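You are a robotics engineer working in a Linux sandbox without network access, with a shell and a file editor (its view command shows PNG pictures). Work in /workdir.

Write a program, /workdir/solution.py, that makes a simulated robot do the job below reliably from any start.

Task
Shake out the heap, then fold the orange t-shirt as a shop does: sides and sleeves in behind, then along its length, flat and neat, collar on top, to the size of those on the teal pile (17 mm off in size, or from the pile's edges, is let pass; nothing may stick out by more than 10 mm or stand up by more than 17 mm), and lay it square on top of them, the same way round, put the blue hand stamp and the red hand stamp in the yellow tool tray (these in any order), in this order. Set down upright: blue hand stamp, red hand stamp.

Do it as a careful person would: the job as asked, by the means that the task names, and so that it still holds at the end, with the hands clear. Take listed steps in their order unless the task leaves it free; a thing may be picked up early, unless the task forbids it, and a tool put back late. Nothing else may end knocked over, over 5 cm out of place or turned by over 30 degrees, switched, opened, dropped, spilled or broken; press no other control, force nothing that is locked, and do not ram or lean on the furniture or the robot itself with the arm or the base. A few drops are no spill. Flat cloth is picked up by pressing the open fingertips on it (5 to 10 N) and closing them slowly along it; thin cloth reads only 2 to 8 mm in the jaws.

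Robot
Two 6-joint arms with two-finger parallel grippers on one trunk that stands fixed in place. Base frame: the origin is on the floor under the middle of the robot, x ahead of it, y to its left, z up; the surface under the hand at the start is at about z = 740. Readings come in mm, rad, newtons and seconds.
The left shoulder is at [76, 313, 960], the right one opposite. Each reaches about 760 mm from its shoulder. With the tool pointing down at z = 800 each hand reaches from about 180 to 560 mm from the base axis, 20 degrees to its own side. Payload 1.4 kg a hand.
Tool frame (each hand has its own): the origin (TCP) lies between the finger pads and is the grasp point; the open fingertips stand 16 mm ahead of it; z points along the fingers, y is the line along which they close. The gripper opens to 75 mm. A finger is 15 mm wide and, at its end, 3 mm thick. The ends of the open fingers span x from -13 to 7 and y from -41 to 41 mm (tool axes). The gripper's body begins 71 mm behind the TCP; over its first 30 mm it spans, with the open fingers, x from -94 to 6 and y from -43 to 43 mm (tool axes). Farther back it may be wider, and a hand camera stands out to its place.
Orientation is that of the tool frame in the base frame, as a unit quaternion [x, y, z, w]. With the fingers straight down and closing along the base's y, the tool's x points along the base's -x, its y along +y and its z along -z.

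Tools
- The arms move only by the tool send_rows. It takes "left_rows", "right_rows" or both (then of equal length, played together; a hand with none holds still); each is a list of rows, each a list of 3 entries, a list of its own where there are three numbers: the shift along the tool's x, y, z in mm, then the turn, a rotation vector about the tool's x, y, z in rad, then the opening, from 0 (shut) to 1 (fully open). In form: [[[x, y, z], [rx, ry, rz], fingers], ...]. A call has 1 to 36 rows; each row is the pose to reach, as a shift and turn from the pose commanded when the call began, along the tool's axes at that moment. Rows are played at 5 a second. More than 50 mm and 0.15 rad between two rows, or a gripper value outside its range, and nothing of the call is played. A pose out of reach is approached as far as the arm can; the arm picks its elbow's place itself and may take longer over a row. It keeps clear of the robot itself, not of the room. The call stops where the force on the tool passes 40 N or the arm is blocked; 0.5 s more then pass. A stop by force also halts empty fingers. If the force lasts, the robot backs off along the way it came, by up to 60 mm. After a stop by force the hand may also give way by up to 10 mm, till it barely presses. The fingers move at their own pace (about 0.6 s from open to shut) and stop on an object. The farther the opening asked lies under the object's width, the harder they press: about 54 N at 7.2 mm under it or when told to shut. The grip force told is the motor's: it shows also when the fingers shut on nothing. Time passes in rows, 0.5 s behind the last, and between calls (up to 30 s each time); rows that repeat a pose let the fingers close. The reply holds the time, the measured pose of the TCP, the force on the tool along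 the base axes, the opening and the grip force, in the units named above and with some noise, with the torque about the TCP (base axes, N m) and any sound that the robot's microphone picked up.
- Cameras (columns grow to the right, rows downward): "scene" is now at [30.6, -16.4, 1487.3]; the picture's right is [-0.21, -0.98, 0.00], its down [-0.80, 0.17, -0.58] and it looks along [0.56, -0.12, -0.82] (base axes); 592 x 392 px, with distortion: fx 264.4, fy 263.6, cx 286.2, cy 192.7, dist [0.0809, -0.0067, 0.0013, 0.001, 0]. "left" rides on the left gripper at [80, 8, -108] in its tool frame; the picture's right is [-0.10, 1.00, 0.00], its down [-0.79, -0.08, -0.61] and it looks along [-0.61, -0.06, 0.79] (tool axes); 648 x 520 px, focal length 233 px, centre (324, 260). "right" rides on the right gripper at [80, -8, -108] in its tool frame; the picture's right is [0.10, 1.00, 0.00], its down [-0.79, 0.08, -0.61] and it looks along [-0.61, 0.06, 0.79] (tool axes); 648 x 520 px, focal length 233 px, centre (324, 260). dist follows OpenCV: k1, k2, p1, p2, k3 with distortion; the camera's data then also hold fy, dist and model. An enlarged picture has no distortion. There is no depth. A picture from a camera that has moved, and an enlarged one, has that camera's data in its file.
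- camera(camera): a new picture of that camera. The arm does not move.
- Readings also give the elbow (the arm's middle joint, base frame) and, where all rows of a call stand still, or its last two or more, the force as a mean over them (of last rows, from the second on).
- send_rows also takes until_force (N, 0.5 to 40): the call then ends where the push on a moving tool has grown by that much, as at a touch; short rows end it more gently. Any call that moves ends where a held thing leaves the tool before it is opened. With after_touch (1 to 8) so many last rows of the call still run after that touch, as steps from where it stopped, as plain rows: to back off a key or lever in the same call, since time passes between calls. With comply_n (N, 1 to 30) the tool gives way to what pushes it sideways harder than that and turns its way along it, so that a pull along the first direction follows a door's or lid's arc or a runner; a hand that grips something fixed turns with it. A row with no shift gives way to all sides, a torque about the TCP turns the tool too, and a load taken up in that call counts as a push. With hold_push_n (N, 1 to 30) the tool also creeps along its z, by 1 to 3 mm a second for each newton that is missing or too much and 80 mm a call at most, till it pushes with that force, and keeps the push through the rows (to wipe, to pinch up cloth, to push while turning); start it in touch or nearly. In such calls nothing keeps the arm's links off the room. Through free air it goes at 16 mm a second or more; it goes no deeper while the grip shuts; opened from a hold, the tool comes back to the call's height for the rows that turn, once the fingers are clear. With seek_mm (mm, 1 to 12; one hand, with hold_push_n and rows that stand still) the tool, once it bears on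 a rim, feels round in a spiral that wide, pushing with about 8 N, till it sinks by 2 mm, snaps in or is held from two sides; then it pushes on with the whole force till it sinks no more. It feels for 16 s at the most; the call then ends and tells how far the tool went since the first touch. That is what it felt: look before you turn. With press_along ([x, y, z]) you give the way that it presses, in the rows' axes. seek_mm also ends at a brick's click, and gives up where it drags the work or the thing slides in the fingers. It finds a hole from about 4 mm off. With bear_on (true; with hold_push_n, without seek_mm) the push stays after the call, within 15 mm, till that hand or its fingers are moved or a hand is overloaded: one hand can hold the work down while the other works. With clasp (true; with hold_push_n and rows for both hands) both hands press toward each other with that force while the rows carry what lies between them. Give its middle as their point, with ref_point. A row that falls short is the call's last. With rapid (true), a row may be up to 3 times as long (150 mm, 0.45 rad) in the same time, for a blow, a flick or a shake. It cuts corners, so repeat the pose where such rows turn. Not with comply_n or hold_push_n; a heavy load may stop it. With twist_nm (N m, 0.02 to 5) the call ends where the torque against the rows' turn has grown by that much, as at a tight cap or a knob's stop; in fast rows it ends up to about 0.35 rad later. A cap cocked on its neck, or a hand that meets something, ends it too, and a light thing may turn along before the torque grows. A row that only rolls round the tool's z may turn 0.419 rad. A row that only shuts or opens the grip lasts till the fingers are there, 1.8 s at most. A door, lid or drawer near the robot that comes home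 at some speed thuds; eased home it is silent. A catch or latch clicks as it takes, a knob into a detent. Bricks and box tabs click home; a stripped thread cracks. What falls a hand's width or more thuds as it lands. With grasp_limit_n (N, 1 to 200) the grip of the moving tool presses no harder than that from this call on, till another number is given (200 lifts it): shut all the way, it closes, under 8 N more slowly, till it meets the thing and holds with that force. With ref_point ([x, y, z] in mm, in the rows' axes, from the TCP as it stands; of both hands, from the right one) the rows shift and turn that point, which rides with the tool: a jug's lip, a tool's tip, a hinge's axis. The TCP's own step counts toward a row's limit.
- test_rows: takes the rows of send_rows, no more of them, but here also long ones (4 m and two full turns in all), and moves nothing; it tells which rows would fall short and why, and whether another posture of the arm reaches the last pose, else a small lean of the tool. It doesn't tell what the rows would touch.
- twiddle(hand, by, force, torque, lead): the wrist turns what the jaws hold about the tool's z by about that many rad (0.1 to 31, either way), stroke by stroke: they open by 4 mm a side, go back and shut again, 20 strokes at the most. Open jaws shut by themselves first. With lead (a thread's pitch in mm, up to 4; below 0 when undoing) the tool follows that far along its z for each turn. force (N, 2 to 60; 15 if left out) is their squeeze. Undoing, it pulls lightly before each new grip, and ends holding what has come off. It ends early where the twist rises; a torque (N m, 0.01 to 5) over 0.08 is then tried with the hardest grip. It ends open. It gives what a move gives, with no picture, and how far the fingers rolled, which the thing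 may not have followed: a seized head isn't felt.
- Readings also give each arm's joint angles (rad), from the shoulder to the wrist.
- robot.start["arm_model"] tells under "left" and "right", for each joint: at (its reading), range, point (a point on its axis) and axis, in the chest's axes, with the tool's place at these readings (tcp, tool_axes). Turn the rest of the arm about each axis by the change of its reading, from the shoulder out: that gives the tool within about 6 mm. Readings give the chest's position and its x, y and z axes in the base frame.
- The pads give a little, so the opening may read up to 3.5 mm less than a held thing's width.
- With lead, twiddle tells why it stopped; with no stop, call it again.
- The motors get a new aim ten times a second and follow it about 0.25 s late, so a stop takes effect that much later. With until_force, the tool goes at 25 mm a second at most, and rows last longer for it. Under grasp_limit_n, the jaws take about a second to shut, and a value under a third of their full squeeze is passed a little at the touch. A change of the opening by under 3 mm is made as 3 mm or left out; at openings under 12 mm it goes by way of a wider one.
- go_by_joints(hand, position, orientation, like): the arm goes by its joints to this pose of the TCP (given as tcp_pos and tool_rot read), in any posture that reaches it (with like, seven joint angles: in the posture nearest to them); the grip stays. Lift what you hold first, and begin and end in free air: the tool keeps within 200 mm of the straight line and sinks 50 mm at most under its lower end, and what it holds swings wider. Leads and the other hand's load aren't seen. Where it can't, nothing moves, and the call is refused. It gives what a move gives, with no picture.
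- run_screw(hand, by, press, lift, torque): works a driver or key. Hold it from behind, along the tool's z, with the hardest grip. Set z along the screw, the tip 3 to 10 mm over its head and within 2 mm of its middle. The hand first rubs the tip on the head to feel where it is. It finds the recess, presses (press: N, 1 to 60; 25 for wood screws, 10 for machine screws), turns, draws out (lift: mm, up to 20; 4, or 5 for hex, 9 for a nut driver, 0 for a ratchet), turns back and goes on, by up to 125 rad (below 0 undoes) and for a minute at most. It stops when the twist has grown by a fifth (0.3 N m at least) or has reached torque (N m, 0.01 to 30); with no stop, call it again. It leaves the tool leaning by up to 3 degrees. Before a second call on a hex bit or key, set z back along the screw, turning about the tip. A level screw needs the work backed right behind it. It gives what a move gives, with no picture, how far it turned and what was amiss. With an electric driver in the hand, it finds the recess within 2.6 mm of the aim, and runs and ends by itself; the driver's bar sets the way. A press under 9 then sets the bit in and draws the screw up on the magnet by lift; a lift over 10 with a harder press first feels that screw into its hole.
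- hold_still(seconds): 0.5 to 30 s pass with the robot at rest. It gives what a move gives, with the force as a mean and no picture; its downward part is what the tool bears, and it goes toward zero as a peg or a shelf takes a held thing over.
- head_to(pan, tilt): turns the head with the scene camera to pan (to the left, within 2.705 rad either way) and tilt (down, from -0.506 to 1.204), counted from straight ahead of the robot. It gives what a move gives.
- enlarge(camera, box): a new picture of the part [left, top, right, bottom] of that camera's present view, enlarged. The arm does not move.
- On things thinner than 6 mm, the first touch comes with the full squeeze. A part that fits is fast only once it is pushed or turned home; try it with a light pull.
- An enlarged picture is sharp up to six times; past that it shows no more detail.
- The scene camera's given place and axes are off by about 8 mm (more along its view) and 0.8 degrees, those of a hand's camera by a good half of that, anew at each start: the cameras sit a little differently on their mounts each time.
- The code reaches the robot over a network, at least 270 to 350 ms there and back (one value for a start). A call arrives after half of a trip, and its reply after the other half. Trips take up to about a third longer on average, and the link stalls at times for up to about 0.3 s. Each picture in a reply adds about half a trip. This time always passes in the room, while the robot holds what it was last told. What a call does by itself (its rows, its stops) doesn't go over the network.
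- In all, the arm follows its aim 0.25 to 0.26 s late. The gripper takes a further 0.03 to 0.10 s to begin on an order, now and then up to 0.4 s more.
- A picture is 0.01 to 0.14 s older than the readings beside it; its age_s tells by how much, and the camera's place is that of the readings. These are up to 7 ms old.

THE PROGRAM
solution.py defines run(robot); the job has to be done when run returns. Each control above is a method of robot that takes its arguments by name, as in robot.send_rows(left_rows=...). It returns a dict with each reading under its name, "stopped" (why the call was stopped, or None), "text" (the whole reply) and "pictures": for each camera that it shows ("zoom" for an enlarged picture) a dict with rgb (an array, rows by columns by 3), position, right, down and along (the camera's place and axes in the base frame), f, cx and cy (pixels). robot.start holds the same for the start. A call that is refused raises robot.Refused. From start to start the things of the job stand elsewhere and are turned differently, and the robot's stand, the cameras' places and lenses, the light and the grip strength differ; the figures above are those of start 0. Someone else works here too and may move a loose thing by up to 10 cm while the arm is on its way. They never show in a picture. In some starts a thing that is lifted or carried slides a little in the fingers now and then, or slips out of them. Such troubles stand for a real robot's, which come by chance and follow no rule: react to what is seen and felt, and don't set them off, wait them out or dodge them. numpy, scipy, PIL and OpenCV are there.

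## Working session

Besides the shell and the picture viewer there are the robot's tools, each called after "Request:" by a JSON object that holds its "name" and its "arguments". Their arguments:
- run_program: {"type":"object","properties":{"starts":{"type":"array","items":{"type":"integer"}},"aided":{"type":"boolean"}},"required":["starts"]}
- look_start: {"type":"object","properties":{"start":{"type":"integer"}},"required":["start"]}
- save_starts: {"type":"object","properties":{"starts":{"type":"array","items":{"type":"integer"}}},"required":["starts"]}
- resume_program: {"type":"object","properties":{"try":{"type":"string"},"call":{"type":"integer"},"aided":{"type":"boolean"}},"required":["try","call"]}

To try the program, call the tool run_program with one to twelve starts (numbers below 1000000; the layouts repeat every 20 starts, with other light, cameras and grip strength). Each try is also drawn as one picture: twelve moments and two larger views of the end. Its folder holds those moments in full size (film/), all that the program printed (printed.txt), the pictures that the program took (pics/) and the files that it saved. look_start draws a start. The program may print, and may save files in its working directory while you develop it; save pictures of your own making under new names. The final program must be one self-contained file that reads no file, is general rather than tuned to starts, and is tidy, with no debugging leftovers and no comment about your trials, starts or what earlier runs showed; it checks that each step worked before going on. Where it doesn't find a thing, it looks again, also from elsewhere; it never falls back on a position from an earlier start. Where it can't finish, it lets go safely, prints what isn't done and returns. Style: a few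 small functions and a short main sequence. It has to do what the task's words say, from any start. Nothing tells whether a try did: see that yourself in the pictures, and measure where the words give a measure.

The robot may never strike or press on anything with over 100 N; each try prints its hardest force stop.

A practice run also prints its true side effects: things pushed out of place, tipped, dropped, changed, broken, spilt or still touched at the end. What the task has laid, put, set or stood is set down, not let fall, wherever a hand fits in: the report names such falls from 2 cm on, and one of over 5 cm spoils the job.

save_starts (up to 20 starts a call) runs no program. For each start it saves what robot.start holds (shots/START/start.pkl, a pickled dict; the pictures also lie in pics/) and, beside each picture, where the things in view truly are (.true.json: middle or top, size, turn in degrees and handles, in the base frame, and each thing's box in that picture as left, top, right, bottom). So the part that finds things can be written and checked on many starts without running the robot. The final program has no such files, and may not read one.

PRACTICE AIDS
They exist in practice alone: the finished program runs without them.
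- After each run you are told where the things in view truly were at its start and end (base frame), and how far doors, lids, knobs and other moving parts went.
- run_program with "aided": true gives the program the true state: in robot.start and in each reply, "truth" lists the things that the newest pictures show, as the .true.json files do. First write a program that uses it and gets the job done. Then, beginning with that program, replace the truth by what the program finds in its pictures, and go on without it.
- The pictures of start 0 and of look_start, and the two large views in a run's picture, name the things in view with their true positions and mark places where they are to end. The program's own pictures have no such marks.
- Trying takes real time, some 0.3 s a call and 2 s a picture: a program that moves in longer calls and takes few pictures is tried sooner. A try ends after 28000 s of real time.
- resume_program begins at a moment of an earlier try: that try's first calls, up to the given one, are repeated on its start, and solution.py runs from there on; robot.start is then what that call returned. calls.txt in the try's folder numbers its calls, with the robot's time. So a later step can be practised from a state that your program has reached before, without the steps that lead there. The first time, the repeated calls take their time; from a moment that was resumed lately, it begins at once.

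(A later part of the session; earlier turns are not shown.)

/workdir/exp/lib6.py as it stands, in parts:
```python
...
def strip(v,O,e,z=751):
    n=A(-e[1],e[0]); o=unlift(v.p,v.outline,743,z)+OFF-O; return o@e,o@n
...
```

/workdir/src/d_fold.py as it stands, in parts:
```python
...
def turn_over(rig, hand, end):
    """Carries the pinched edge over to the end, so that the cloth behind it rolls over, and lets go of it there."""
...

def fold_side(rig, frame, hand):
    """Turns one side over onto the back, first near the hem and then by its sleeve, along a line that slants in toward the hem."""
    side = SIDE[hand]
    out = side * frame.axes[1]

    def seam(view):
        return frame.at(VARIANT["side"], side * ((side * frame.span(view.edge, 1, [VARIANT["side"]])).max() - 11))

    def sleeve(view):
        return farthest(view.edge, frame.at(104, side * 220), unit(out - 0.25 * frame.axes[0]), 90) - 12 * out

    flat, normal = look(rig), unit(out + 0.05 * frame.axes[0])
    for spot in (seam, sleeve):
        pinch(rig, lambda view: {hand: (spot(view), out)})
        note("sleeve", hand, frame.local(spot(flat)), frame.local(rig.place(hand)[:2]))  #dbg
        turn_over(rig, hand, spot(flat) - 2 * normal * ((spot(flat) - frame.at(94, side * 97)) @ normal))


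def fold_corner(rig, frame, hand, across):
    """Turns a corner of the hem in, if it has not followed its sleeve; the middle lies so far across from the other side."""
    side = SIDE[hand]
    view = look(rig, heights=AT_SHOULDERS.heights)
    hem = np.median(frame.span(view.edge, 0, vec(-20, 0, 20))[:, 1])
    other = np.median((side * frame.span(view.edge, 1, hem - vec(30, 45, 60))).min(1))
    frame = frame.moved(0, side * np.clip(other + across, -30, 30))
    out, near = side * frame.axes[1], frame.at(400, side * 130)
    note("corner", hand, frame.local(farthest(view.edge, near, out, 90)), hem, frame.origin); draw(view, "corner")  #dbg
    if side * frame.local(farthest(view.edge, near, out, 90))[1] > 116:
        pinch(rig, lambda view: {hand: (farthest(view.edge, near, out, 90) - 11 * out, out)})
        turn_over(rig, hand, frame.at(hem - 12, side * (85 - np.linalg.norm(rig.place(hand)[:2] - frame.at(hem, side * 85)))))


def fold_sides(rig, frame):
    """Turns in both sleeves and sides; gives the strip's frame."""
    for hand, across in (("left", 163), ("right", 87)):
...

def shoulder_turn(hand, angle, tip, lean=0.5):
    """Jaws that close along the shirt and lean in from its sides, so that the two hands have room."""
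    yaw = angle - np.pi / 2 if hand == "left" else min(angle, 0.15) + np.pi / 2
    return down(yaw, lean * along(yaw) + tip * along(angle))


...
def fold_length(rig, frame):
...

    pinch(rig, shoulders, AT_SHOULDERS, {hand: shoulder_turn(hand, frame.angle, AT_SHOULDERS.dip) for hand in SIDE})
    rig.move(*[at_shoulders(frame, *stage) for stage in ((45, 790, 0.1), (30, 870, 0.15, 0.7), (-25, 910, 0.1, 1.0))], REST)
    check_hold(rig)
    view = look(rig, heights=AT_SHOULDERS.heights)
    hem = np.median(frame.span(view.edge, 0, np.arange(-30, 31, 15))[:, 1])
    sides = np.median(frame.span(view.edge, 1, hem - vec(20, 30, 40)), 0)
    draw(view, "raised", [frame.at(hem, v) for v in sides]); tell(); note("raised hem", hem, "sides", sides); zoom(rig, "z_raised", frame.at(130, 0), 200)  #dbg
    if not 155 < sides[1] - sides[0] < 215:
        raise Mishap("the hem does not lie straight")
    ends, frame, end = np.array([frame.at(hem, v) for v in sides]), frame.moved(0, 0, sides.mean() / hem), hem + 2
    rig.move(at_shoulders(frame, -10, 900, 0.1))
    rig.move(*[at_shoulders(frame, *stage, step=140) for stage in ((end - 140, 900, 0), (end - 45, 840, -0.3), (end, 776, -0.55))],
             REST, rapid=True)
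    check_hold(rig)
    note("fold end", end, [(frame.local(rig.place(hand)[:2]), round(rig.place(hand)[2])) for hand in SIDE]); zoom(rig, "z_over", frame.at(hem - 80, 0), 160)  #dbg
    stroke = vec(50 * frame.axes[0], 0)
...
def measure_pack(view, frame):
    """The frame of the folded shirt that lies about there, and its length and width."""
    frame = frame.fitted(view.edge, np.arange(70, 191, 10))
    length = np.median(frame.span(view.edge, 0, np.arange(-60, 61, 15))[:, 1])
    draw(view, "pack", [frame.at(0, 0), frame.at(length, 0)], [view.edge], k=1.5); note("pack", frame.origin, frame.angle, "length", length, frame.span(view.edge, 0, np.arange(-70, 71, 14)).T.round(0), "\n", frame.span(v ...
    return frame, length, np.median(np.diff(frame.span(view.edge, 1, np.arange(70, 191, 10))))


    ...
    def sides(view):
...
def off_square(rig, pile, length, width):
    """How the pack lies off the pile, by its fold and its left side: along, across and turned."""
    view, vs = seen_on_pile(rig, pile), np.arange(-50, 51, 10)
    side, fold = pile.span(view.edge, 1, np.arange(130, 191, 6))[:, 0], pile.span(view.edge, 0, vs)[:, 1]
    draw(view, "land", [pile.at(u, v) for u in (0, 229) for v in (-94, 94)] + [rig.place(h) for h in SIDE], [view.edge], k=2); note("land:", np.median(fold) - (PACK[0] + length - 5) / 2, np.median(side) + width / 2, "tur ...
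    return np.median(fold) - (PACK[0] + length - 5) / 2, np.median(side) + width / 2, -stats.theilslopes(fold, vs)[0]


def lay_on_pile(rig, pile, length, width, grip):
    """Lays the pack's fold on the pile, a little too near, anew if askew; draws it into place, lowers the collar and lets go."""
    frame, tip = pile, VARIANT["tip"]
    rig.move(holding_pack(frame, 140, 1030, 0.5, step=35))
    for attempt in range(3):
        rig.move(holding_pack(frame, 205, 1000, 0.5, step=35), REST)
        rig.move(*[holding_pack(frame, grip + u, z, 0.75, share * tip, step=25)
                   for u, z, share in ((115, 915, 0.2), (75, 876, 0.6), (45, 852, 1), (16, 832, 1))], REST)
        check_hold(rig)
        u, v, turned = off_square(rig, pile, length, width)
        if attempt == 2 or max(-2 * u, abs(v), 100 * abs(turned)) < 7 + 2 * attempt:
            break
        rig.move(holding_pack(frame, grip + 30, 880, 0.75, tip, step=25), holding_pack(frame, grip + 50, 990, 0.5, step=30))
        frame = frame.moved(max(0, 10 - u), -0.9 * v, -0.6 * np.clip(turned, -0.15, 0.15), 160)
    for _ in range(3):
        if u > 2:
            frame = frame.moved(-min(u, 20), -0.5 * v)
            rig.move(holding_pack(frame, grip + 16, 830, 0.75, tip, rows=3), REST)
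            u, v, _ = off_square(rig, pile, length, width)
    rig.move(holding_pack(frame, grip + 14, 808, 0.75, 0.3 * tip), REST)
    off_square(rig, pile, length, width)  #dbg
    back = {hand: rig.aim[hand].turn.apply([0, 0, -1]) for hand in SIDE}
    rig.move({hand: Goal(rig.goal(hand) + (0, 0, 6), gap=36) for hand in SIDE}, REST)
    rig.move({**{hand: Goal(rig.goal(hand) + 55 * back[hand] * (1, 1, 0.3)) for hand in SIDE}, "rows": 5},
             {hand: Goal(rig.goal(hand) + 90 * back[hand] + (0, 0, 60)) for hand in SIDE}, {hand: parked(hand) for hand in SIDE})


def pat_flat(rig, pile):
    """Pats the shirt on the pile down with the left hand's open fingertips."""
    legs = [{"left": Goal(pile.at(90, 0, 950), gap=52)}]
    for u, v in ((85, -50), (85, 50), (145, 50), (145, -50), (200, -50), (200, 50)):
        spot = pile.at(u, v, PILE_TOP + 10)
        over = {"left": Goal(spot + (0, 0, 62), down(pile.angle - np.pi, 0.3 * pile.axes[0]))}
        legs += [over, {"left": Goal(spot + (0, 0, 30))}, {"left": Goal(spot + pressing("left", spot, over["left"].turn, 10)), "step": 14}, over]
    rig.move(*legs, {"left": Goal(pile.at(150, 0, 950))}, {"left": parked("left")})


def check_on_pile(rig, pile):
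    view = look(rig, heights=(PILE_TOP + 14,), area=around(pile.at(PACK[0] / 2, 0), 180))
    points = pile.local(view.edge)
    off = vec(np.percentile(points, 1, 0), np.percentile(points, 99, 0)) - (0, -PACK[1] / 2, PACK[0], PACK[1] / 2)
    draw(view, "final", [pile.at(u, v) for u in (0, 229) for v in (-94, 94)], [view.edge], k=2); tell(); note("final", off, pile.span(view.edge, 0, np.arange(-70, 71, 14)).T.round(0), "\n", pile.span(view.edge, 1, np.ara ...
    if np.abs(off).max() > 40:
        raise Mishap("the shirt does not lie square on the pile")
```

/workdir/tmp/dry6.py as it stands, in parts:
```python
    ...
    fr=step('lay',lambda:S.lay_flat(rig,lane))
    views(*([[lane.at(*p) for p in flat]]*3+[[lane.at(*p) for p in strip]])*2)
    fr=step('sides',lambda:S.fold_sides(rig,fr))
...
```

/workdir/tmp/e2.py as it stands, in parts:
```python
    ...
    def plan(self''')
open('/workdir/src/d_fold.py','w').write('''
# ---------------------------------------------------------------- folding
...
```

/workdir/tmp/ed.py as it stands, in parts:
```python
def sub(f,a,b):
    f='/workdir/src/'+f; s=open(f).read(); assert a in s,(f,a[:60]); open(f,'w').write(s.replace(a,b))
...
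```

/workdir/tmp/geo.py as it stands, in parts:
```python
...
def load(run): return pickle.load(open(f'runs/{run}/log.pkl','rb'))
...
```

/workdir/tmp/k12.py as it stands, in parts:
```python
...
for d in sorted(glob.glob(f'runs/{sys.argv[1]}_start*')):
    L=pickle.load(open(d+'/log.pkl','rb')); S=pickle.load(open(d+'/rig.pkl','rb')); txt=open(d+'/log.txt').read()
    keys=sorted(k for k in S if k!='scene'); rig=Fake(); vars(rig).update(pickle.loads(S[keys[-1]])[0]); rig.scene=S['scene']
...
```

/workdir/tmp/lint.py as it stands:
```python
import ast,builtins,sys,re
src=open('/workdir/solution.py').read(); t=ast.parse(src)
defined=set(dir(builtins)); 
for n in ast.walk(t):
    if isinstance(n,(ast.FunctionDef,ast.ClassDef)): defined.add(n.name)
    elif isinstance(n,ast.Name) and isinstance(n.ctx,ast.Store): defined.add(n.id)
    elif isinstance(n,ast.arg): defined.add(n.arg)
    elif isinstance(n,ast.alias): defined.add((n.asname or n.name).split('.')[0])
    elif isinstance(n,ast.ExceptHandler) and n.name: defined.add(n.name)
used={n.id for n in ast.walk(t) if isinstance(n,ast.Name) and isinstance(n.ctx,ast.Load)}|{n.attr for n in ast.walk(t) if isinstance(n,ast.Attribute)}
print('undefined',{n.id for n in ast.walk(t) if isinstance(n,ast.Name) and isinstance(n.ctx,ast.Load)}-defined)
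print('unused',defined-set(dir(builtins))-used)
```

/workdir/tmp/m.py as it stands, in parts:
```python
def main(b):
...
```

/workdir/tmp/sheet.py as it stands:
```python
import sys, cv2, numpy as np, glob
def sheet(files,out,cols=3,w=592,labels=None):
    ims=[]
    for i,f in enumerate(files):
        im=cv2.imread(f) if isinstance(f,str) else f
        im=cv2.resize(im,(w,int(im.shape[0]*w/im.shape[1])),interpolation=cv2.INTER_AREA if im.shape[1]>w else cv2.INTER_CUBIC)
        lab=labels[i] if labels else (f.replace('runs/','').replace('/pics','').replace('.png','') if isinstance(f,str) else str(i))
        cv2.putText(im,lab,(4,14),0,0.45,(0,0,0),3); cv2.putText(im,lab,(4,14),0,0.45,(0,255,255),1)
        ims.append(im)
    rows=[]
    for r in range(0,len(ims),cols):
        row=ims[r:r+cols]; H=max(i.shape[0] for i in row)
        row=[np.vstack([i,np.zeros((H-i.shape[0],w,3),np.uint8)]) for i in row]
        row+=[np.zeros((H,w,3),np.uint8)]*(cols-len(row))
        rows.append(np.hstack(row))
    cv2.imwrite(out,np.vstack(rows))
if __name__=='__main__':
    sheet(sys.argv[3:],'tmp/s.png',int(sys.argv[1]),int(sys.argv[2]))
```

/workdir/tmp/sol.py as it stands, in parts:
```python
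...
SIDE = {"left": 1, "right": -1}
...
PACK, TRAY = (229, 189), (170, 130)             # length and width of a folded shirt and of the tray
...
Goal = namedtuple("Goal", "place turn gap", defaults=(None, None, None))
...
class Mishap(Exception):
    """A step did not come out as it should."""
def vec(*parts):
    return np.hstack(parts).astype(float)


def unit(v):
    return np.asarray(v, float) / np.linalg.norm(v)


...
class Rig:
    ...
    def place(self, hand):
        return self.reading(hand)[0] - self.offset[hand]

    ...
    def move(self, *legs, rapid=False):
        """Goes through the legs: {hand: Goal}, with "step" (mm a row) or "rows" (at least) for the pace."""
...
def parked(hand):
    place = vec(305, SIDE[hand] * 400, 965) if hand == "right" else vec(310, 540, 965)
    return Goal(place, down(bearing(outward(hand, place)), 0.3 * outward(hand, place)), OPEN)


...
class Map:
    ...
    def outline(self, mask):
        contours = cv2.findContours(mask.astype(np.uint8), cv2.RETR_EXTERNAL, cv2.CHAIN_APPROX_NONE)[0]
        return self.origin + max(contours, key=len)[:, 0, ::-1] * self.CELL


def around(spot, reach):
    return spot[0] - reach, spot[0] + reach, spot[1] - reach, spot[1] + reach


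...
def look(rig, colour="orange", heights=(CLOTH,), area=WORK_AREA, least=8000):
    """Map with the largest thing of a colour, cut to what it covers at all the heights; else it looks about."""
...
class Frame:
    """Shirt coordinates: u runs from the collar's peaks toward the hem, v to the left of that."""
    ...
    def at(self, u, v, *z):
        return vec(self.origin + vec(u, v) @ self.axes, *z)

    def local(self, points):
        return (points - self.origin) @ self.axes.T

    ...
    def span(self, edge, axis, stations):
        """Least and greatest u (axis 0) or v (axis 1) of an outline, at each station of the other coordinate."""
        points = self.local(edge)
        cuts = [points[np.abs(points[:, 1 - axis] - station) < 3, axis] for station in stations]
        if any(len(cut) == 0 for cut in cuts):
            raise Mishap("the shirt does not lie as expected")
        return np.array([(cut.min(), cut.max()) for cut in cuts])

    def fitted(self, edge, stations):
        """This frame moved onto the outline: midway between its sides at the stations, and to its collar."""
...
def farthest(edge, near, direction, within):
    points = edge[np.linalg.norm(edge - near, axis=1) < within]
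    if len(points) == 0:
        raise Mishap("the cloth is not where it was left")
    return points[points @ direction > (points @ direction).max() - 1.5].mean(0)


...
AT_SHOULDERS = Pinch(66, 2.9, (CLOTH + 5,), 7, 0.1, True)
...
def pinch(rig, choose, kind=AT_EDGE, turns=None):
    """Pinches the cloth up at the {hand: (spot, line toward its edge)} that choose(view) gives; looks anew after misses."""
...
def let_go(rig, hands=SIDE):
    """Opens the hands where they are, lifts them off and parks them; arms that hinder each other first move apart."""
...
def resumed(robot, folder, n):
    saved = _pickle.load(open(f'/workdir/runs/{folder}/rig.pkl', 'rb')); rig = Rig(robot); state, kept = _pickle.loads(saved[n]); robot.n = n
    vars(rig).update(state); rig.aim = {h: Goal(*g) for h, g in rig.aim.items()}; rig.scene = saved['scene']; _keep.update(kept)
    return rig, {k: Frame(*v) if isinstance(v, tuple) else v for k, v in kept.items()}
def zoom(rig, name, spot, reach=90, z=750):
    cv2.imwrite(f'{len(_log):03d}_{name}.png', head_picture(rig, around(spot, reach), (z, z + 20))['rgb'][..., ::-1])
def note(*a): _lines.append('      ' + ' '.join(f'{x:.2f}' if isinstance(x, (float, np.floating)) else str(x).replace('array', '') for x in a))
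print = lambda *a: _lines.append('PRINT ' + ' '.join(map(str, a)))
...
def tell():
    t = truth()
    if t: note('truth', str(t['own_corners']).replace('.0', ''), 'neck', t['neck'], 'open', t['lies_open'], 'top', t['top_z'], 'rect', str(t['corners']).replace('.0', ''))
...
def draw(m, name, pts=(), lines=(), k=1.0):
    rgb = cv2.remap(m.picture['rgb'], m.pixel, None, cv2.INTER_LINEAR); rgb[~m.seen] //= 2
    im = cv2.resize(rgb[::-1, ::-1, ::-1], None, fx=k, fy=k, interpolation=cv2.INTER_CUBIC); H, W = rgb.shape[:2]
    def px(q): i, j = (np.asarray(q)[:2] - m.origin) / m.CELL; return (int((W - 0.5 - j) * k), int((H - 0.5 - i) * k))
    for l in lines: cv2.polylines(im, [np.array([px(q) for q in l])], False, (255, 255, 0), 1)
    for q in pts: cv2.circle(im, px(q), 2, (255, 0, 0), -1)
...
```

View /workdir/tmp/s.png

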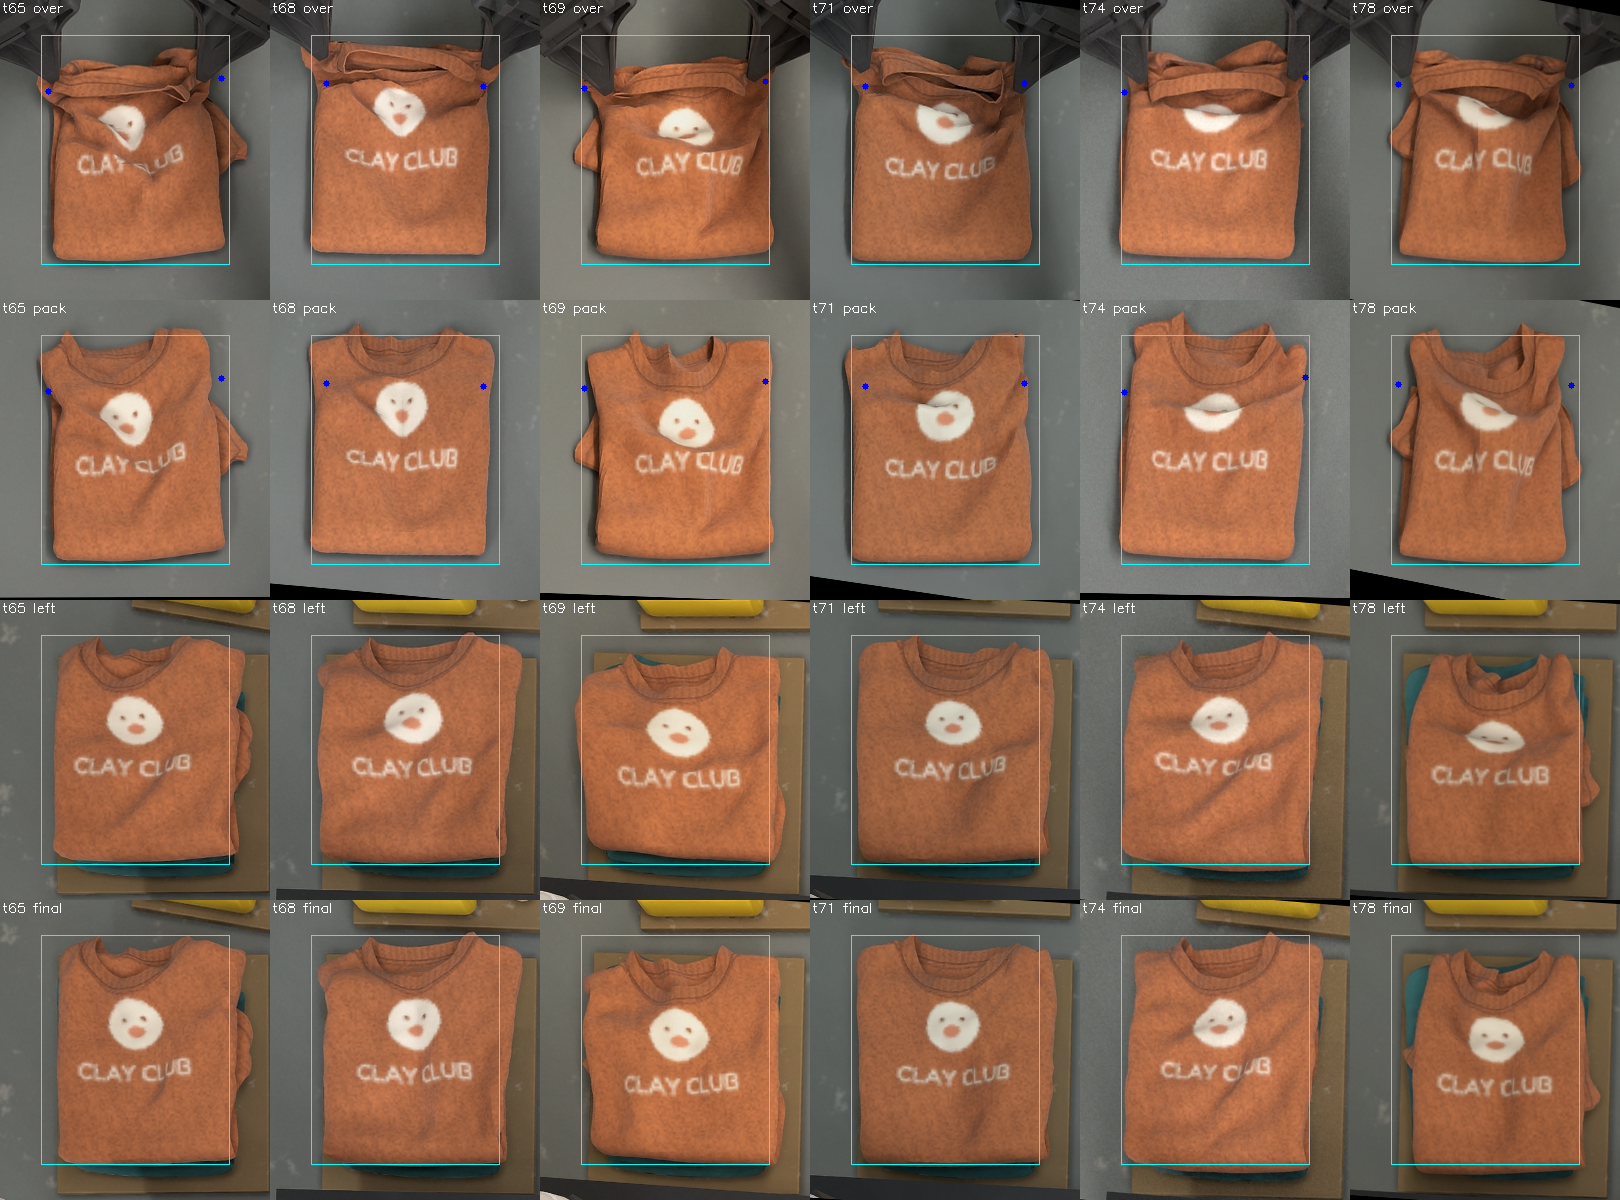

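```bash
cd /workdir && for s in 63 64 68 71 75 79 65 78 69; do echo $s; grep -A2 -m1 -E "^ +strip" runs/062_start$s/log.txt | tail -2 | cut -c1-200;  grep -E "^ +sleeve" runs/062_start$s/log.txt | head -4 | tr -s ' ' | tr '\n' ' '; echo; done; for s in 65 68 69 71 74 78; do echo $s; grep -A4 -m1 -E "^ +pack" runs/062_start$s/log.txt | sed -E 's/.*length/length/' | cut -c1-200; done
```

```text
63
 [[-91. -90. -89. -89. -86. -87. -86. -86. -84. -84. -83. -83. -82. -82. -81. -79. -79. -76.]
 [ 91.  91.  89.  88.  88.  87.  87.  85.  84.  83.  84.  83.  82.  83.  81.  79.  79.  76.]]
 sleeve left [390. 149.5] [390.1 151.7]  sleeve left [114.9 230.5] [163.8 205.1]  sleeve right [ 390. -149.9] [ 391.7 -154.7]  sleeve right [ 110.5 -211.6] [ 151.2 -193.3] 
64
 [[-83. -81. -81. -81. -81. -80. -80. -80. -78. -77. -76. -77. -79. -79. -79. -79. -80. -83.]
 [ 78.  80.  79.  80.  80.  80.  81.  81.  80.  80.  79.  79.  78.  75.  72.  69.  63.  63.]]
 sleeve left [390. 156.6] [388.4 151.4]  sleeve left [128.4 202.6] [139.5 169.5]  sleeve right [ 390. -134.6] [ 392.8 -130.7]  sleeve right [ 133.9 -220.5] [ 167.7 -199.4] 
68
 [[-97. -94. -91. -91. -89. -89. -89. -88. -88. -86. -86. -84. -84. -84. -82. -81. -79. -78.]
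 [ 94.  93.  93.  91.  87.  90.  89.  89.  89.  87.  87.  86.  85.  82.  80.  79.  79.  79.]]
 sleeve left [390. 149.8] [391. 146.6]  sleeve left [117.3 201.9] [157.9 192. ]  sleeve right [ 390. -145.6] [ 391.2 -145.6]  sleeve right [ 109.4 -232.4] [ 152.5 -196.2] 
71
 [[-96. -93. -87. -89. -89. -87. -86. -84. -84. -84. -83. -83. -83. -83. -83. -83. -84. -83.]
 [ 91.  91.  91.  89.  87.  86.  85.  87.  87.  87.  86.  85.  82.  82.  80.  78.  78.  76.]]
 sleeve left [390. 149.9] [390. 151.]  sleeve left [110.4 223.7] [161.4 206.9]  sleeve right [ 390. -147.2] [ 392.2 -147.8]  sleeve right [ 124.5 -237.6] [ 184.5 -199.7] 
75
 [[-96. -95. -93. -90. -86. -87. -86. -86. -85. -83. -82. -81. -80. -79. -78. -76. -74. -72.]
 [ 95.  94.  93.  91.  89.  88.  86.  86.  86.  85.  83.  82.  80.  79.  77.  77.  75.  75.]]
 sleeve left [390. 150.6] [392.3 144.7]  sleeve left [113.4 215.9] [163.1 196.6]  sleeve right [ 390. -144.6] [ 391.9 -142.7]  sleeve right [ 124.5 -226.7] [ 162.1 -198. ] 
79
 [[-90. -89. -86. -84. -84. -84. -83. -83. -84. -85. -84. -83. -83. -82. -83. -83. -83. -82.]
 [ 78.  79.  82.  84.  85.  85.  84.  84.  86.  87.  86.  83.  80.  77.  76.  72.  69.  71.]]
 sleeve left [390. 146.1] [392.8 145.4]  sleeve left [125.3 203.4] [132.2 170.5]  sleeve right [ 390. -148.4] [ 393.1 -149.1]  sleeve right [ 98.9 -226.4] [ 161.5 -195.9] 
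65
 [[ -86.  -87.  -87.  -89.  -89.  -89.  -87.  -87.  -87.  -86.  -86.  -84.  -83.  -82.  -81. -105. -103.  -94.]
 [  90.   92.   89.   87.   86.   81.   80.   80.   83.   84.   85.   84.   86.   85.   85.   83.   83.   82.]]
 sleeve left [330. 149.6] [333.3 147.8]  sleeve left [115.6 226.2] [172.7 198.4]  sleeve right [ 330. -148.8] [ 328.8 -147.3]  sleeve right [ 120.8 -215.8] [ 168.3 -187.5] 
78
 [[ -82.  -84.  -84.  -84.  -83.  -82.  -81.  -80.  -80.  -80.  -80.  -80.  -81.  -80.  -81. -100.  -97.  -92.]
 [  83.   84.   83.   83.   82.   82.   80.   80.   81.   80.   81.   80.   81.   80.   80.   79.   88.   93.]]
 sleeve left [330. 147.8] [327.2 147.1]  sleeve left [ 81.6 181.6] [138.2 164. ]  sleeve right [ 330. -150.6] [ 333.8 -147.3]  sleeve right [ 115.8 -233.3] [ 170.6 -179.9] 
69
 [[-100.  -99.  -93.  -93.  -91.  -90.  -89.  -88.  -87.  -85.  -85.  -85.  -83.  -81.  -79.  -79.  -76.  -75.]
 [  99.   97.   97.   93.   91.   90.   88.   86.   87.   85.   84.   84.   83.   87.   88.  104.  112.  102.]]
 sleeve left [330. 147.2] [333.7 148.2]  sleeve left [ 72.5 187.1] [130.1 174.7]  sleeve right [ 330. -145.8] [ 329.6 -151.9]  sleeve right [ 104.1 -221.9] [ 161.1 -176.2] 
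65
length 229.27 [[  4.  17.  21.  20.  16.  13.   1.  -1.  -1.  -1.  13.]
 [231. 230. 230. 230. 230. 229. 229. 227. 224. 222. 220.]] 
 [[-100.  -94.  -89.  -87.  -87.  -88.  -86.  -87.  -87.  -87.  -86.]
 [  71.   70.   75.   89.  100.  109.  106.   84.   83.   85.   86.]]
      grip 76.96 hem at [ 46.8  82.5  63.2 -89.8] size 229.27 172.62
68
length 226.55 [[ 10.   4.   1.  10.  11.  13.   9.   7.   0.   3.   8.]
 [227. 226. 227. 226. 227. 227. 226. 227. 226. 227. 226.]] 
 [[-93. -91. -89. -87. -87. -88. -88. -87. -86. -87. -87.]
 [ 89.  88.  86.  87.  88.  88.  87.  88.  87.  87.  86.]]
      grip 79.98 hem at [ 57.1  80.9  58.9 -75.9] size 226.55 174.40
69
length 221.61 [[ 12.   8.  -4.   8.   9.  21.  17.   9.   5.   8.   7.]
 [216. 218. 221. 222. 223. 222. 223. 223. 222. 222. 220.]] 
 [[ -89.  -86.  -84.  -89. -100. -105.  -94.  -84.  -86.  -87.  -88.]
 [  93.   92.   92.   90.   90.   89.   90.   88.   87.   87.   89.]]
      grip 71.91 hem at [ 49.7  88.   50.1 -92.2] size 221.61 177.51
71
length 229.32 [[ 14.   6.  -2.  11.  15.  19.  21.  20.   7.   4.   2.]
 [228. 228. 229. 230. 229. 230. 229. 230. 231. 231. 230.]] 
 [[-94. -91. -89. -88. -88. -88. -88. -88. -89. -90. -91.]
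 [ 85.  89.  89.  85.  84.  88.  89.  90.  89.  88.  89.]]
      grip 75.29 hem at [ 53.8  85.7  52.8 -72.9] size 229.32 177.30
74
length 239.91 [[  9.   5.  -2.  12.  18.  21.  16.   9.   2.  12.  20.]
 [242. 241. 242. 241. 240. 239. 240. 238. 237. 237. 237.]] 
 [[-84. -84. -86. -88. -88. -88. -91. -91. -89. -88. -87.]
 [ 88.  87.  86.  87.  88.  90.  90.  89.  89.  88.  87.]]
      grip 88.79 hem at [ 52.2  89.   81.4 -90.6] size 239.91 177.57
78
length 233.50 [[  7.   4.  17.  24.  24.  22.  13.  -0.  -3.   2.   4.]
 [230. 231. 233. 233. 233. 234. 234. 234. 233. 233. 231.]] 
 [[-74. -71. -77. -80. -89. -94. -84. -81. -81. -81. -82.]
 [ 73.  74.  77.  87.  90.  91.  96.  97.  83.  80.  81.]]
      grip 79.19 hem at [ 55.   86.5  59.4 -86.7] size 233.50 170.16
```

```bash
cd /workdir && python3 tmp/k12.py 062 raised
```

```text
(no output)
```

View /workdir/tmp/s.png

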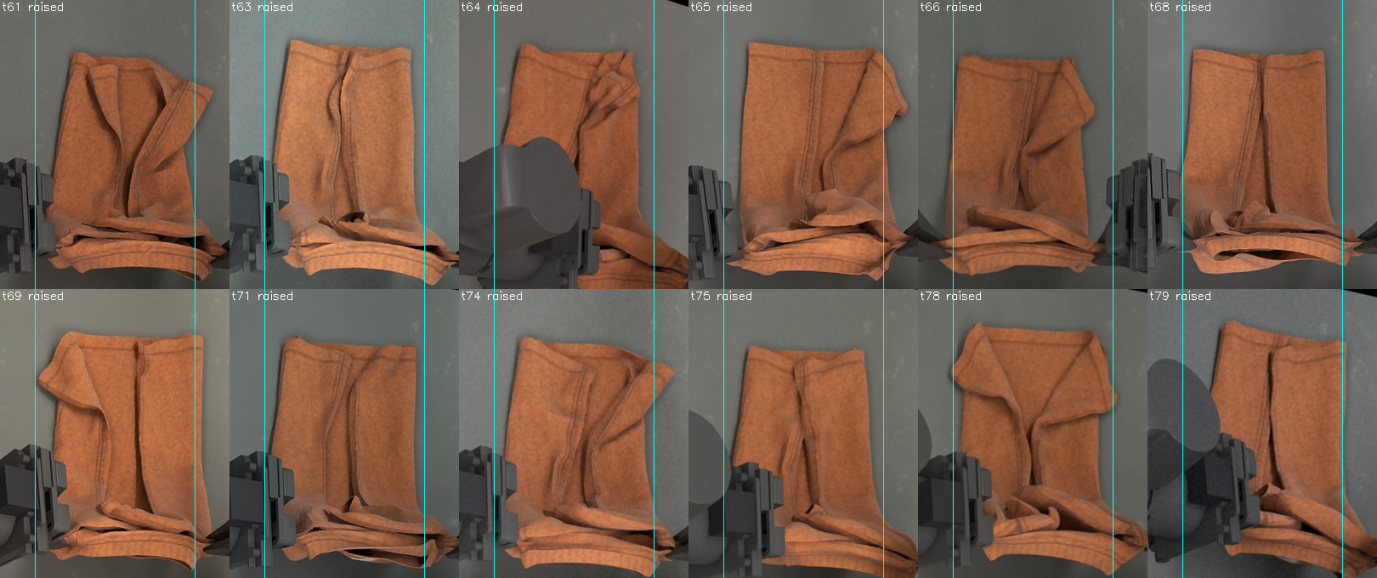

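```bash
cd /workdir && for s in 64 79 78 68; do echo $s; grep -E "^ +(turned|flat|sleeve|strip)" runs/062_start$s/log.txt | head -11| tr -s ' ' | cut -c1-150; done; f=""; for s in 64 79 78; do n=$(ls runs/062_start$s/*_flat.png | tail -1); [ $s = 79 ] && n=$(ls runs/062_start$s/*_flat.png | head -1); k=$(basename $n | cut -c1-3); f="$f $(ls runs/062_start$s/*.png | awk -v k=$k -F/ '{n=substr($3,1,3)+0; if (n>k && ($3 ~ /_pinch|_strip.png/) && $3 !~ /z_/) print}' | head -5 | tr '\n' ' ')"; done; python3 tmp/sheet.py 5 330 $f
```

```text
64
 flat [ 250.1 -185.4] 0.30 lane [ 247.5 -171.5] 0.30 width 324.62 length 456.21 sleeves 215.48 -228.26 area 147791.25 white 0.00
 sleeve left [390. 156.6] [388.4 151.4]
 turned left [577.5 72.8] to [613.6 -65.9] miss [3.9 2.3 9.4]
 sleeve left [128.4 202.6] [139.5 169.5]
 turned left [334.1 17.4] to [ 366. -162.] miss [-0.3 3.4 6.6]
 sleeve right [ 390. -134.6] [ 392.8 -130.7]
 turned right [ 664. -195.7] to [ 626.9 -101.8] miss [-3.1 -0.8 3.9]
 sleeve right [ 133.9 -220.5] [ 167.7 -199.4]
 turned right [ 468.7 -327.1] to [ 357.5 -121.4] miss [-1.2 -2.2 4.9]
 strip [ 267.5 -180.5] 0.31 
79
 flat [247.1 -94.5] 0.18 lane [249.2 -54.9] 0.09 width 320.65 length 448.28 sleeves 212.88 -238.73 area 146425.50 white 11.25
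 sleeve left [390. 146.1] [392.8 145.4]
 turned left [607.8 118.5] to [621.2 -7.9] miss [1.5 1. 7.8]
 sleeve left [125.3 203.4] [132.2 170.5]
 turned left [346.8 96.7] to [361.9 -85.9] miss [ 2.4 -2.2 9.9]
 sleeve right [ 390. -148.4] [ 393.1 -149.1]
 turned right [ 660.4 -171.3] to [627.2 -42.4] miss [-0.5 1.8 3.6]
 sleeve right [ 98.9 -226.4] [ 161.5 -195.9]
 turned right [ 440.8 -258.6] to [325.9 -47.5] miss [-1.9 -3.9 2.7]
 strip [ 262.1 -101.2] 0.22 
78
 flat [248.5 -90.1] 0.18 lane [253.9 -77.4] 0.15 width 324.21 length 449.82 sleeves 199.93 -189.42 area 143057.25 white 0.00
 flat [252.1 -86. ] 0.18 lane [253.9 -77.4] 0.15 width 322.73 length 450.72 sleeves 195.31 -248.51 area 149181.75 white 0.00
 sleeve left [330. 147.8] [327.2 147.1]
 turned left [547.7 117.4] to [566.5 -5.4] miss [-1.5 0.4 3.4]
 sleeve left [ 81.6 181.6] [138.2 164. ]
 turned left [358.7 100.2] to [321.6 -59. ] miss [ 3.8 -4.1 5. ]
 sleeve right [ 330. -150.6] [ 333.8 -147.3]
 turned right [ 606.9 -171.1] to [574. -47.8] miss [-3.7 1.4 4. ]
 sleeve right [ 115.8 -233.3] [ 170.6 -179.9]
 turned right [ 452.2 -232.4] to [345.3 -27.5] miss [ 0.3 -2. 4.7]
 strip [258.6 -87.9] 0.19 
68
 flat [246.2 -49.2] 0.08 lane [241.5 -55.6] 0.09 width 320.74 length 435.04 sleeves 216.79 -245.00 area 143057.25 white 0.00
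 sleeve left [390. 149.8] [391. 146.6]
 turned left [624.8 126.9] to [627.2 -4.9] miss [0.8 0.2 7. ]
 sleeve left [117.3 201.9] [157.9 192. ]
 turned left [388.9 154.3] to [353.4 -50.7] miss [ 1. -1.9 3.4]
 sleeve right [ 390. -145.6] [ 391.2 -145.6]
 turned right [ 647.4 -164.4] to [630.2 -38.8] miss [-0.1 1.4 3.9]
 sleeve right [ 109.4 -232.4] [ 152.5 -196.2]
 turned right [ 413.3 -233.2] to [338.7 -2.7] miss [3.2 1. 4.4]
 strip [251.4 -46. ] 0.07 
```

View /workdir/tmp/s.png

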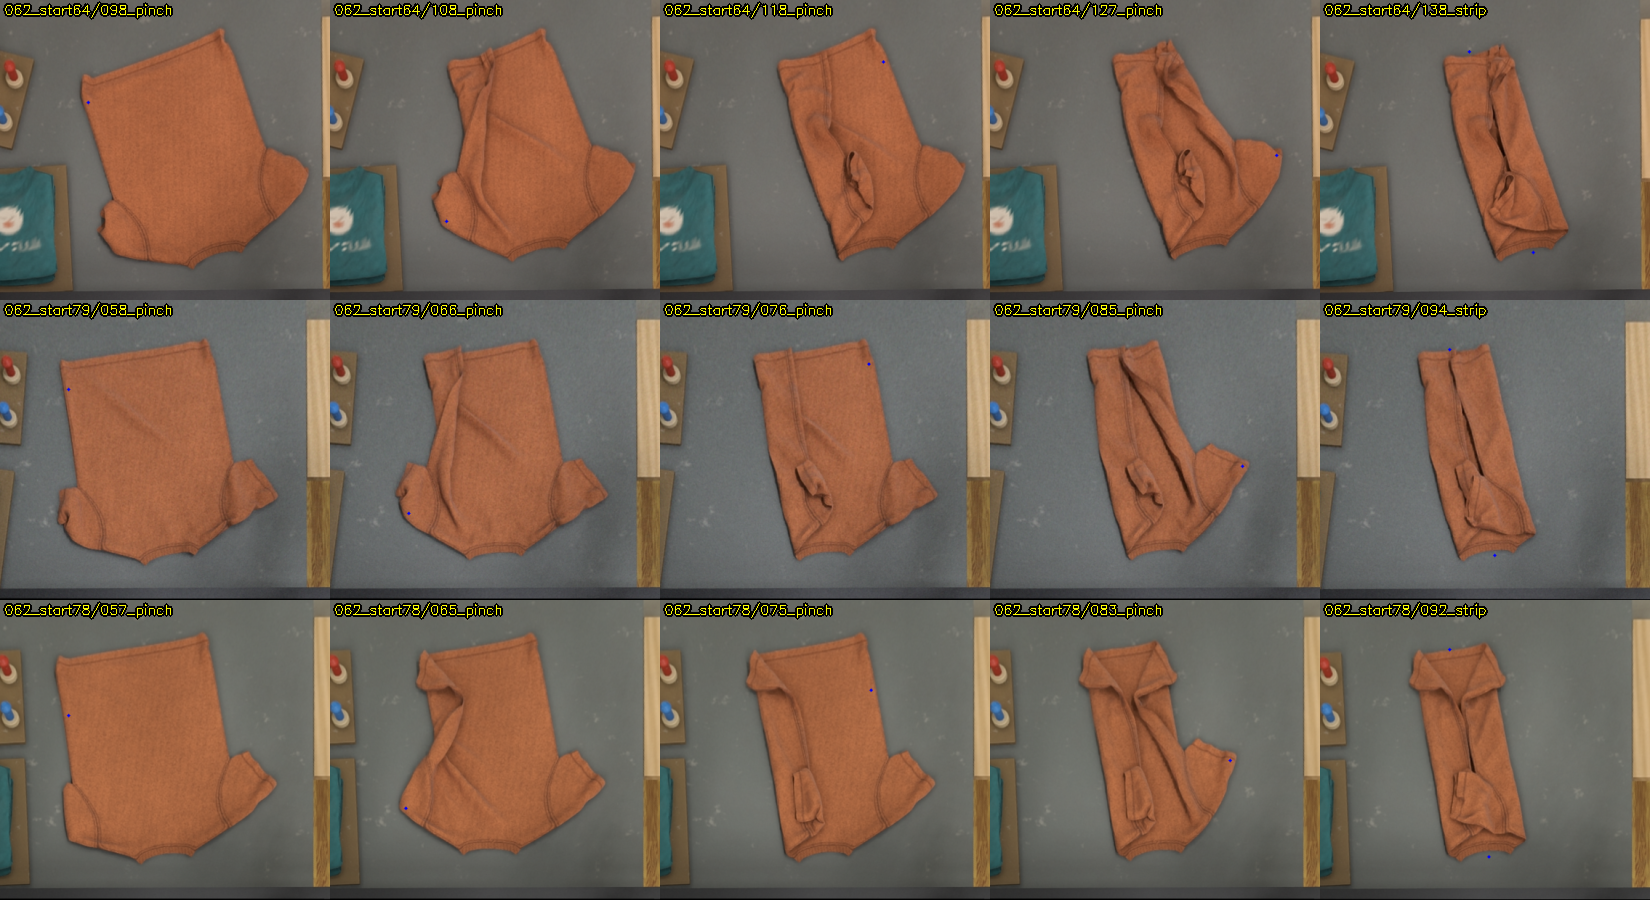

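```bash
cd /workdir && cp -r src src_062 && python3 - <<'E'
import sys; sys.path.insert(0,'tmp')
from ed import *
s=open('src/d_fold.py').read()
a=s.index('def fold_side(rig'); b=s.index('def shoulder_turn')
new='''def fold_side(rig, frame, hand):
    """Turns one side over onto the back along a line that slants in toward the hem: first near the hem, then by the sleeve."""
    side = SIDE[hand]
    out = side * frame.axes[1]

    def seam(view):
        return {hand: (frame.at(390, side * ((side * frame.span(view.edge, 1, [390])).max() - 11)), out)}

    def sleeve(view):
        return {hand: (farthest(view.edge, frame.at(145, side * 205), unit(out - 0.15 * frame.axes[0]), 90) - 12 * out, out)}

    normal = unit(out + 0.035 * frame.axes[0])
    for choose, drawn_along in ((seam, 0), (sleeve, 40 * frame.axes[0] - 19 * out)):
        pinch(rig, choose)
        note("sleeve", hand, frame.local(rig.place(hand)[:2]))  #dbg
        flat = rig.place(hand)[:2] - drawn_along
        turn_over(rig, hand, flat - 2 * normal * ((flat - frame.at(94, side * 97)) @ normal))


def fold_sides(rig, frame):
    """Turns in both sides with their sleeves; gives the strip's frame."""
    for hand in SIDE:
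        fold_side(rig, frame, hand)
    view = look(rig, heights=AT_SHOULDERS.heights)
    frame = frame.fitted(view.edge, np.arange(60, 341, 20))
    chest, hem = np.split(frame.span(view.edge, 1, np.arange(50, 391, 20)), 2)
    draw(view, "strip", [frame.at(0, 0), frame.at(436, 0)]); tell(); note("strip", frame.origin, frame.angle, "\\n", np.vstack([chest, hem]).T.round(0)); zoom(rig, "z_strip", frame.at(220, 0), 250)  #dbg
    if np.abs(chest).max() > 106 or np.abs(hem).max() > 99 or not 167 < np.median(np.diff(chest)) < 196:
        raise Mishap("the sides of the shirt are not folded in to the pile's width")
    return frame


'''
s=s[:a]+new+s[b:]
open('src/d_fold.py','w').write(s)
sub('d_fold.py','155 < sides[1] - sides[0] < 215','135 < sides[1] - sides[0] < 200')
sub('d_fold.py','''    return frame, length, np.median(np.diff(frame.span(view.edge, 1, np.arange(70, 191, 10))))''',
'''    sides = frame.span(view.edge, 1, np.arange(70, 191, 10))
    width = np.median(np.diff(sides))
    if not (216 < length < 245 and 168 < width < 198) or np.abs(sides).max() > width / 2 + 11:
        raise Mishap("the shirt is not folded neatly to the pile's size")
    return frame, length, width''')
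sub('d_fold.py','''    return np.median(fold) - (PACK[0] + length - 5) / 2, np.median(side) + width / 2, -stats''','''    return np.median(fold) - (PACK[0] + length - 5) / 2, np.median(side) + width / 2 + 6, -stats''')
sub('d_fold.py','np.median(side) + width / 2, "turned"','np.median(side) + width / 2 + 6, "turned"')
sub('d_fold.py','frame, tip = pile, VARIANT["tip"]','frame, tip = pile, 0.55')
sub('d_fold.py','''    rig.move(*legs, {"left": Goal(pile.at(150, 0, 950))}, {"left": parked("left")})''','''    try:
        rig.move(*legs, {"left": Goal(pile.at(150, 0, 950))}, {"left": parked("left")})
    except Mishap:
        let_go(rig, ["left"])''')
E
cat > tmp/k13.py <<'E'
"""final measure on two planes vs truth"""
import sys,re,glob,pickle,os; sys.path.insert(0,'tmp')
from sol import *
from builtins import print
class Fake(Rig):
    def __init__(s): pass
    def call(s,name,**k): return s.reply
for run in sys.argv[1:]:
  for d in sorted(glob.glob(f'runs/{run}_start*')):
    fs=sorted(glob.glob(d+'/*_z_final.png'))
    if not fs: continue
    L=pickle.load(open(d+'/log.pkl','rb')); S=pickle.load(open(d+'/rig.pkl','rb'))
    keys=sorted(k for k in S if k!='scene'); rig=Fake(); vars(rig).update(pickle.loads(S[keys[-1]])[0]); rig.scene=S['scene']
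    K=[k for k in (pickle.loads(S[k])[1] for k in keys) if 'hem' in k][-1]; pile=Frame(*K['pile'])
    n=int(os.path.basename(fs[-1])[:3]); rig.reply=L[n][1]; out=[]
    for hs in ((804,),(797,812)):
        v=look(rig,heights=hs,area=around(pile.at(114,0),180)); p=pile.local(v.edge)
        out.append((vec(np.percentile(p,1,0),np.percentile(p,99,0))-(0,-94.5,229,94.5)).round())
    mid=vec(np.median(pile.span(v.edge,1,np.arange(50,191,10)),0)-(-94.5,94.5),np.median(pile.span(v.edge,0,np.arange(-60,61,10))[:,1])-229).round()
    print(d[5:8],d[-3:],*out,mid,[l.strip() for l in open(d+'/log.txt') if 'square' in l][-1][7:])
E
python3 tmp/k13.py 061 062
```

```text
061 t61 [  4. -15.   5.  22.] [10. -9.  3. 19.] [-7.  7.  2.] [[226, 111], [21, 94], [29, -106], [225, -99]] neck [20. -7.] z 802.00 top 820.00
061 t63 [ 20. -12.  14.   8.] [26. -6. 13.  6.] [-2. -1. 11.] [[34, 85], [42, -100], [231, -103], [236, 96]] neck [ 42. -10.] z 802.00 top 824.00
061 t65 [10. -3.  8. 21.] [14.  3.  6. 18.] [6. 9. 5.] [[232, 107], [19, 93], [24, -92], [237, -82]] neck [26.  5.] z 802.00 top 820.00
061 t66 [  3. -12.   7.  21.] [ 9. -7.  5. 19.] [ -4. -20.   4.] [[225, 99], [56, 49], [17, -106], [229, -103]] neck [ 21. -21.] z 803.00 top 828.00
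061 t68 [  7. -18.   2.  15.] [ 12. -12.   1.  12.] [-8.  8. -0.] [[217, 101], [6, 78], [18, -108], [228, -95]] neck [ 34. -10.] z 802.00 top 822.00
061 t69 [14. -7.  6. 14.] [19. -2.  4. 12.] [1. 2. 4.] [[232, 105], [44, 90], [24, -99], [230, -93]] neck [ 32. -13.] z 803.00 top 823.00
061 t74 [28.  8. 17. 16.] [33. 13. 15. 13.] [14. -3. 14.] [[226, 109], [72, 84], [35, -82], [244, -71]] neck [70. 11.] z 806.00 top 834.00
061 t75 [15.  3. 12.  4.] [21.  7. 10.  2.] [ 9. -1.  8.] [[234, 100], [43, 90], [17, -76], [234, -85]] neck [55. 12.] z 804.00 top 826.00
061 t78 [ 7. -9. 10.  1.] [13. -4.  8. -1.] [-1. -7.  6.] [[221, 91], [15, 67], [30, -92], [235, -100]] neck [ 35. -30.] z 802.00 top 824.00
062 t65 [ 1. 16. -1. 21.] [ 7. 21. -2. 18.] [22.  8. -3.] [[225, 96], [14, 108], [7, -75], [221, -78]] neck [10. -0.] z 802.00 top 821.00
062 t68 [-4.  7.  1. 22.] [-0. 12. -1. 19.] [17.  7. -2.] [[229, 96], [12, 111], [28, -94], [223, -81]] neck [ 5. 10.] z 802.00 top 823.00
062 t69 [12.  1. -0. 14.] [17.  6. -2. 12.] [ 8.  6. -7.] [[232, 99], [19, 101], [42, -96], [217, -76]] neck [24. -2.] z 805.00 top 827.00
062 t71 [ 0.  5.  1. 16.] [ 6. 10. -1. 14.] [11. 11. -2.] [[223, 102], [13, 102], [15, -87], [227, -81]] neck [10. 13.] z 802.00 top 821.00
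062 t74 [-3.  3.  8. 12.] [3. 7. 5. 9.] [12.  4.  4.] [[231, 93], [9, 102], [13, -85], [227, -80]] neck [8. 1.] z 803.00 top 823.00
062 t78 [15. 12.  9. 19.] [20. 17.  8. 17.] [27.  4.  6.] [[231, 100], [23, 89], [17, -55], [237, -66]] neck [34.  5.] z 805.00 top 829.00
```

```bash
cd /workdir && python3 - <<'E'
import sys; sys.path.insert(0,'tmp')
from ed import *
sub('d_fold.py','''def check_on_pile(rig, pile):
''','''def check_on_pile(rig, pile):
    """Compares the shirt's four edges with the pile's; seen from aside, its thickness adds a little to its outline."""
''')
sub('d_fold.py','''- (0, -PACK[1] / 2, PACK[0], PACK[1] / 2)''','''- (2, -PACK[1] / 2 - 4, PACK[0] + 4, PACK[1] / 2 + 6)''')
sub('d_fold.py','np.abs(off).max() > 40','np.abs(off).max() > 14')
E
cat > exp/e7.py <<'E'
CAP = [400]; VARIANT = {}; main = run
def EXTRA(rig, stage, frame): pass
def experiment(robot):
    VARIANT.update(nostamps=1)
    main(robot)
E
python3 build.py exp/e7.py && cp solution.py tmp/sol.py && sed -i 's/views(\*(\[\[lane.at(\*p) for p in flat\]\]\*3+\[\[lane.at(\*p) for p in strip\]\])\*2)/views(*([[lane.at(*p) for p in flat]]*4+[[lane.at(*p) for p in strip]]))/' tmp/dry6.py && (python3 tmp/dry6.py 330 2>&1 | tail -40 | cut -c1-170 | grep -v '\^'); python3 tmp/lint.py
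```

```text
=== start 0
=== start 4
call 73 2 rows; worst (np.float64(0.84), -5, 'right', 13, array([ 286., -104.,  755.]))
call 74 4 rows; worst (np.float64(0.84), -5, 'right', 0, array([ 286., -104.,  755.]))
=== start 15
call 73 2 rows; worst (np.float64(0.59), 2, 'right', 13, array([292., -48., 755.]))
call 74 4 rows; worst (np.float64(0.55), -1, 'right', 2, array([287., -36., 759.]))
=== start 5
undefined set()
unused {'__init__', 'resumed', '_', 'experiment', 'ticket', '__getattr__'}
```

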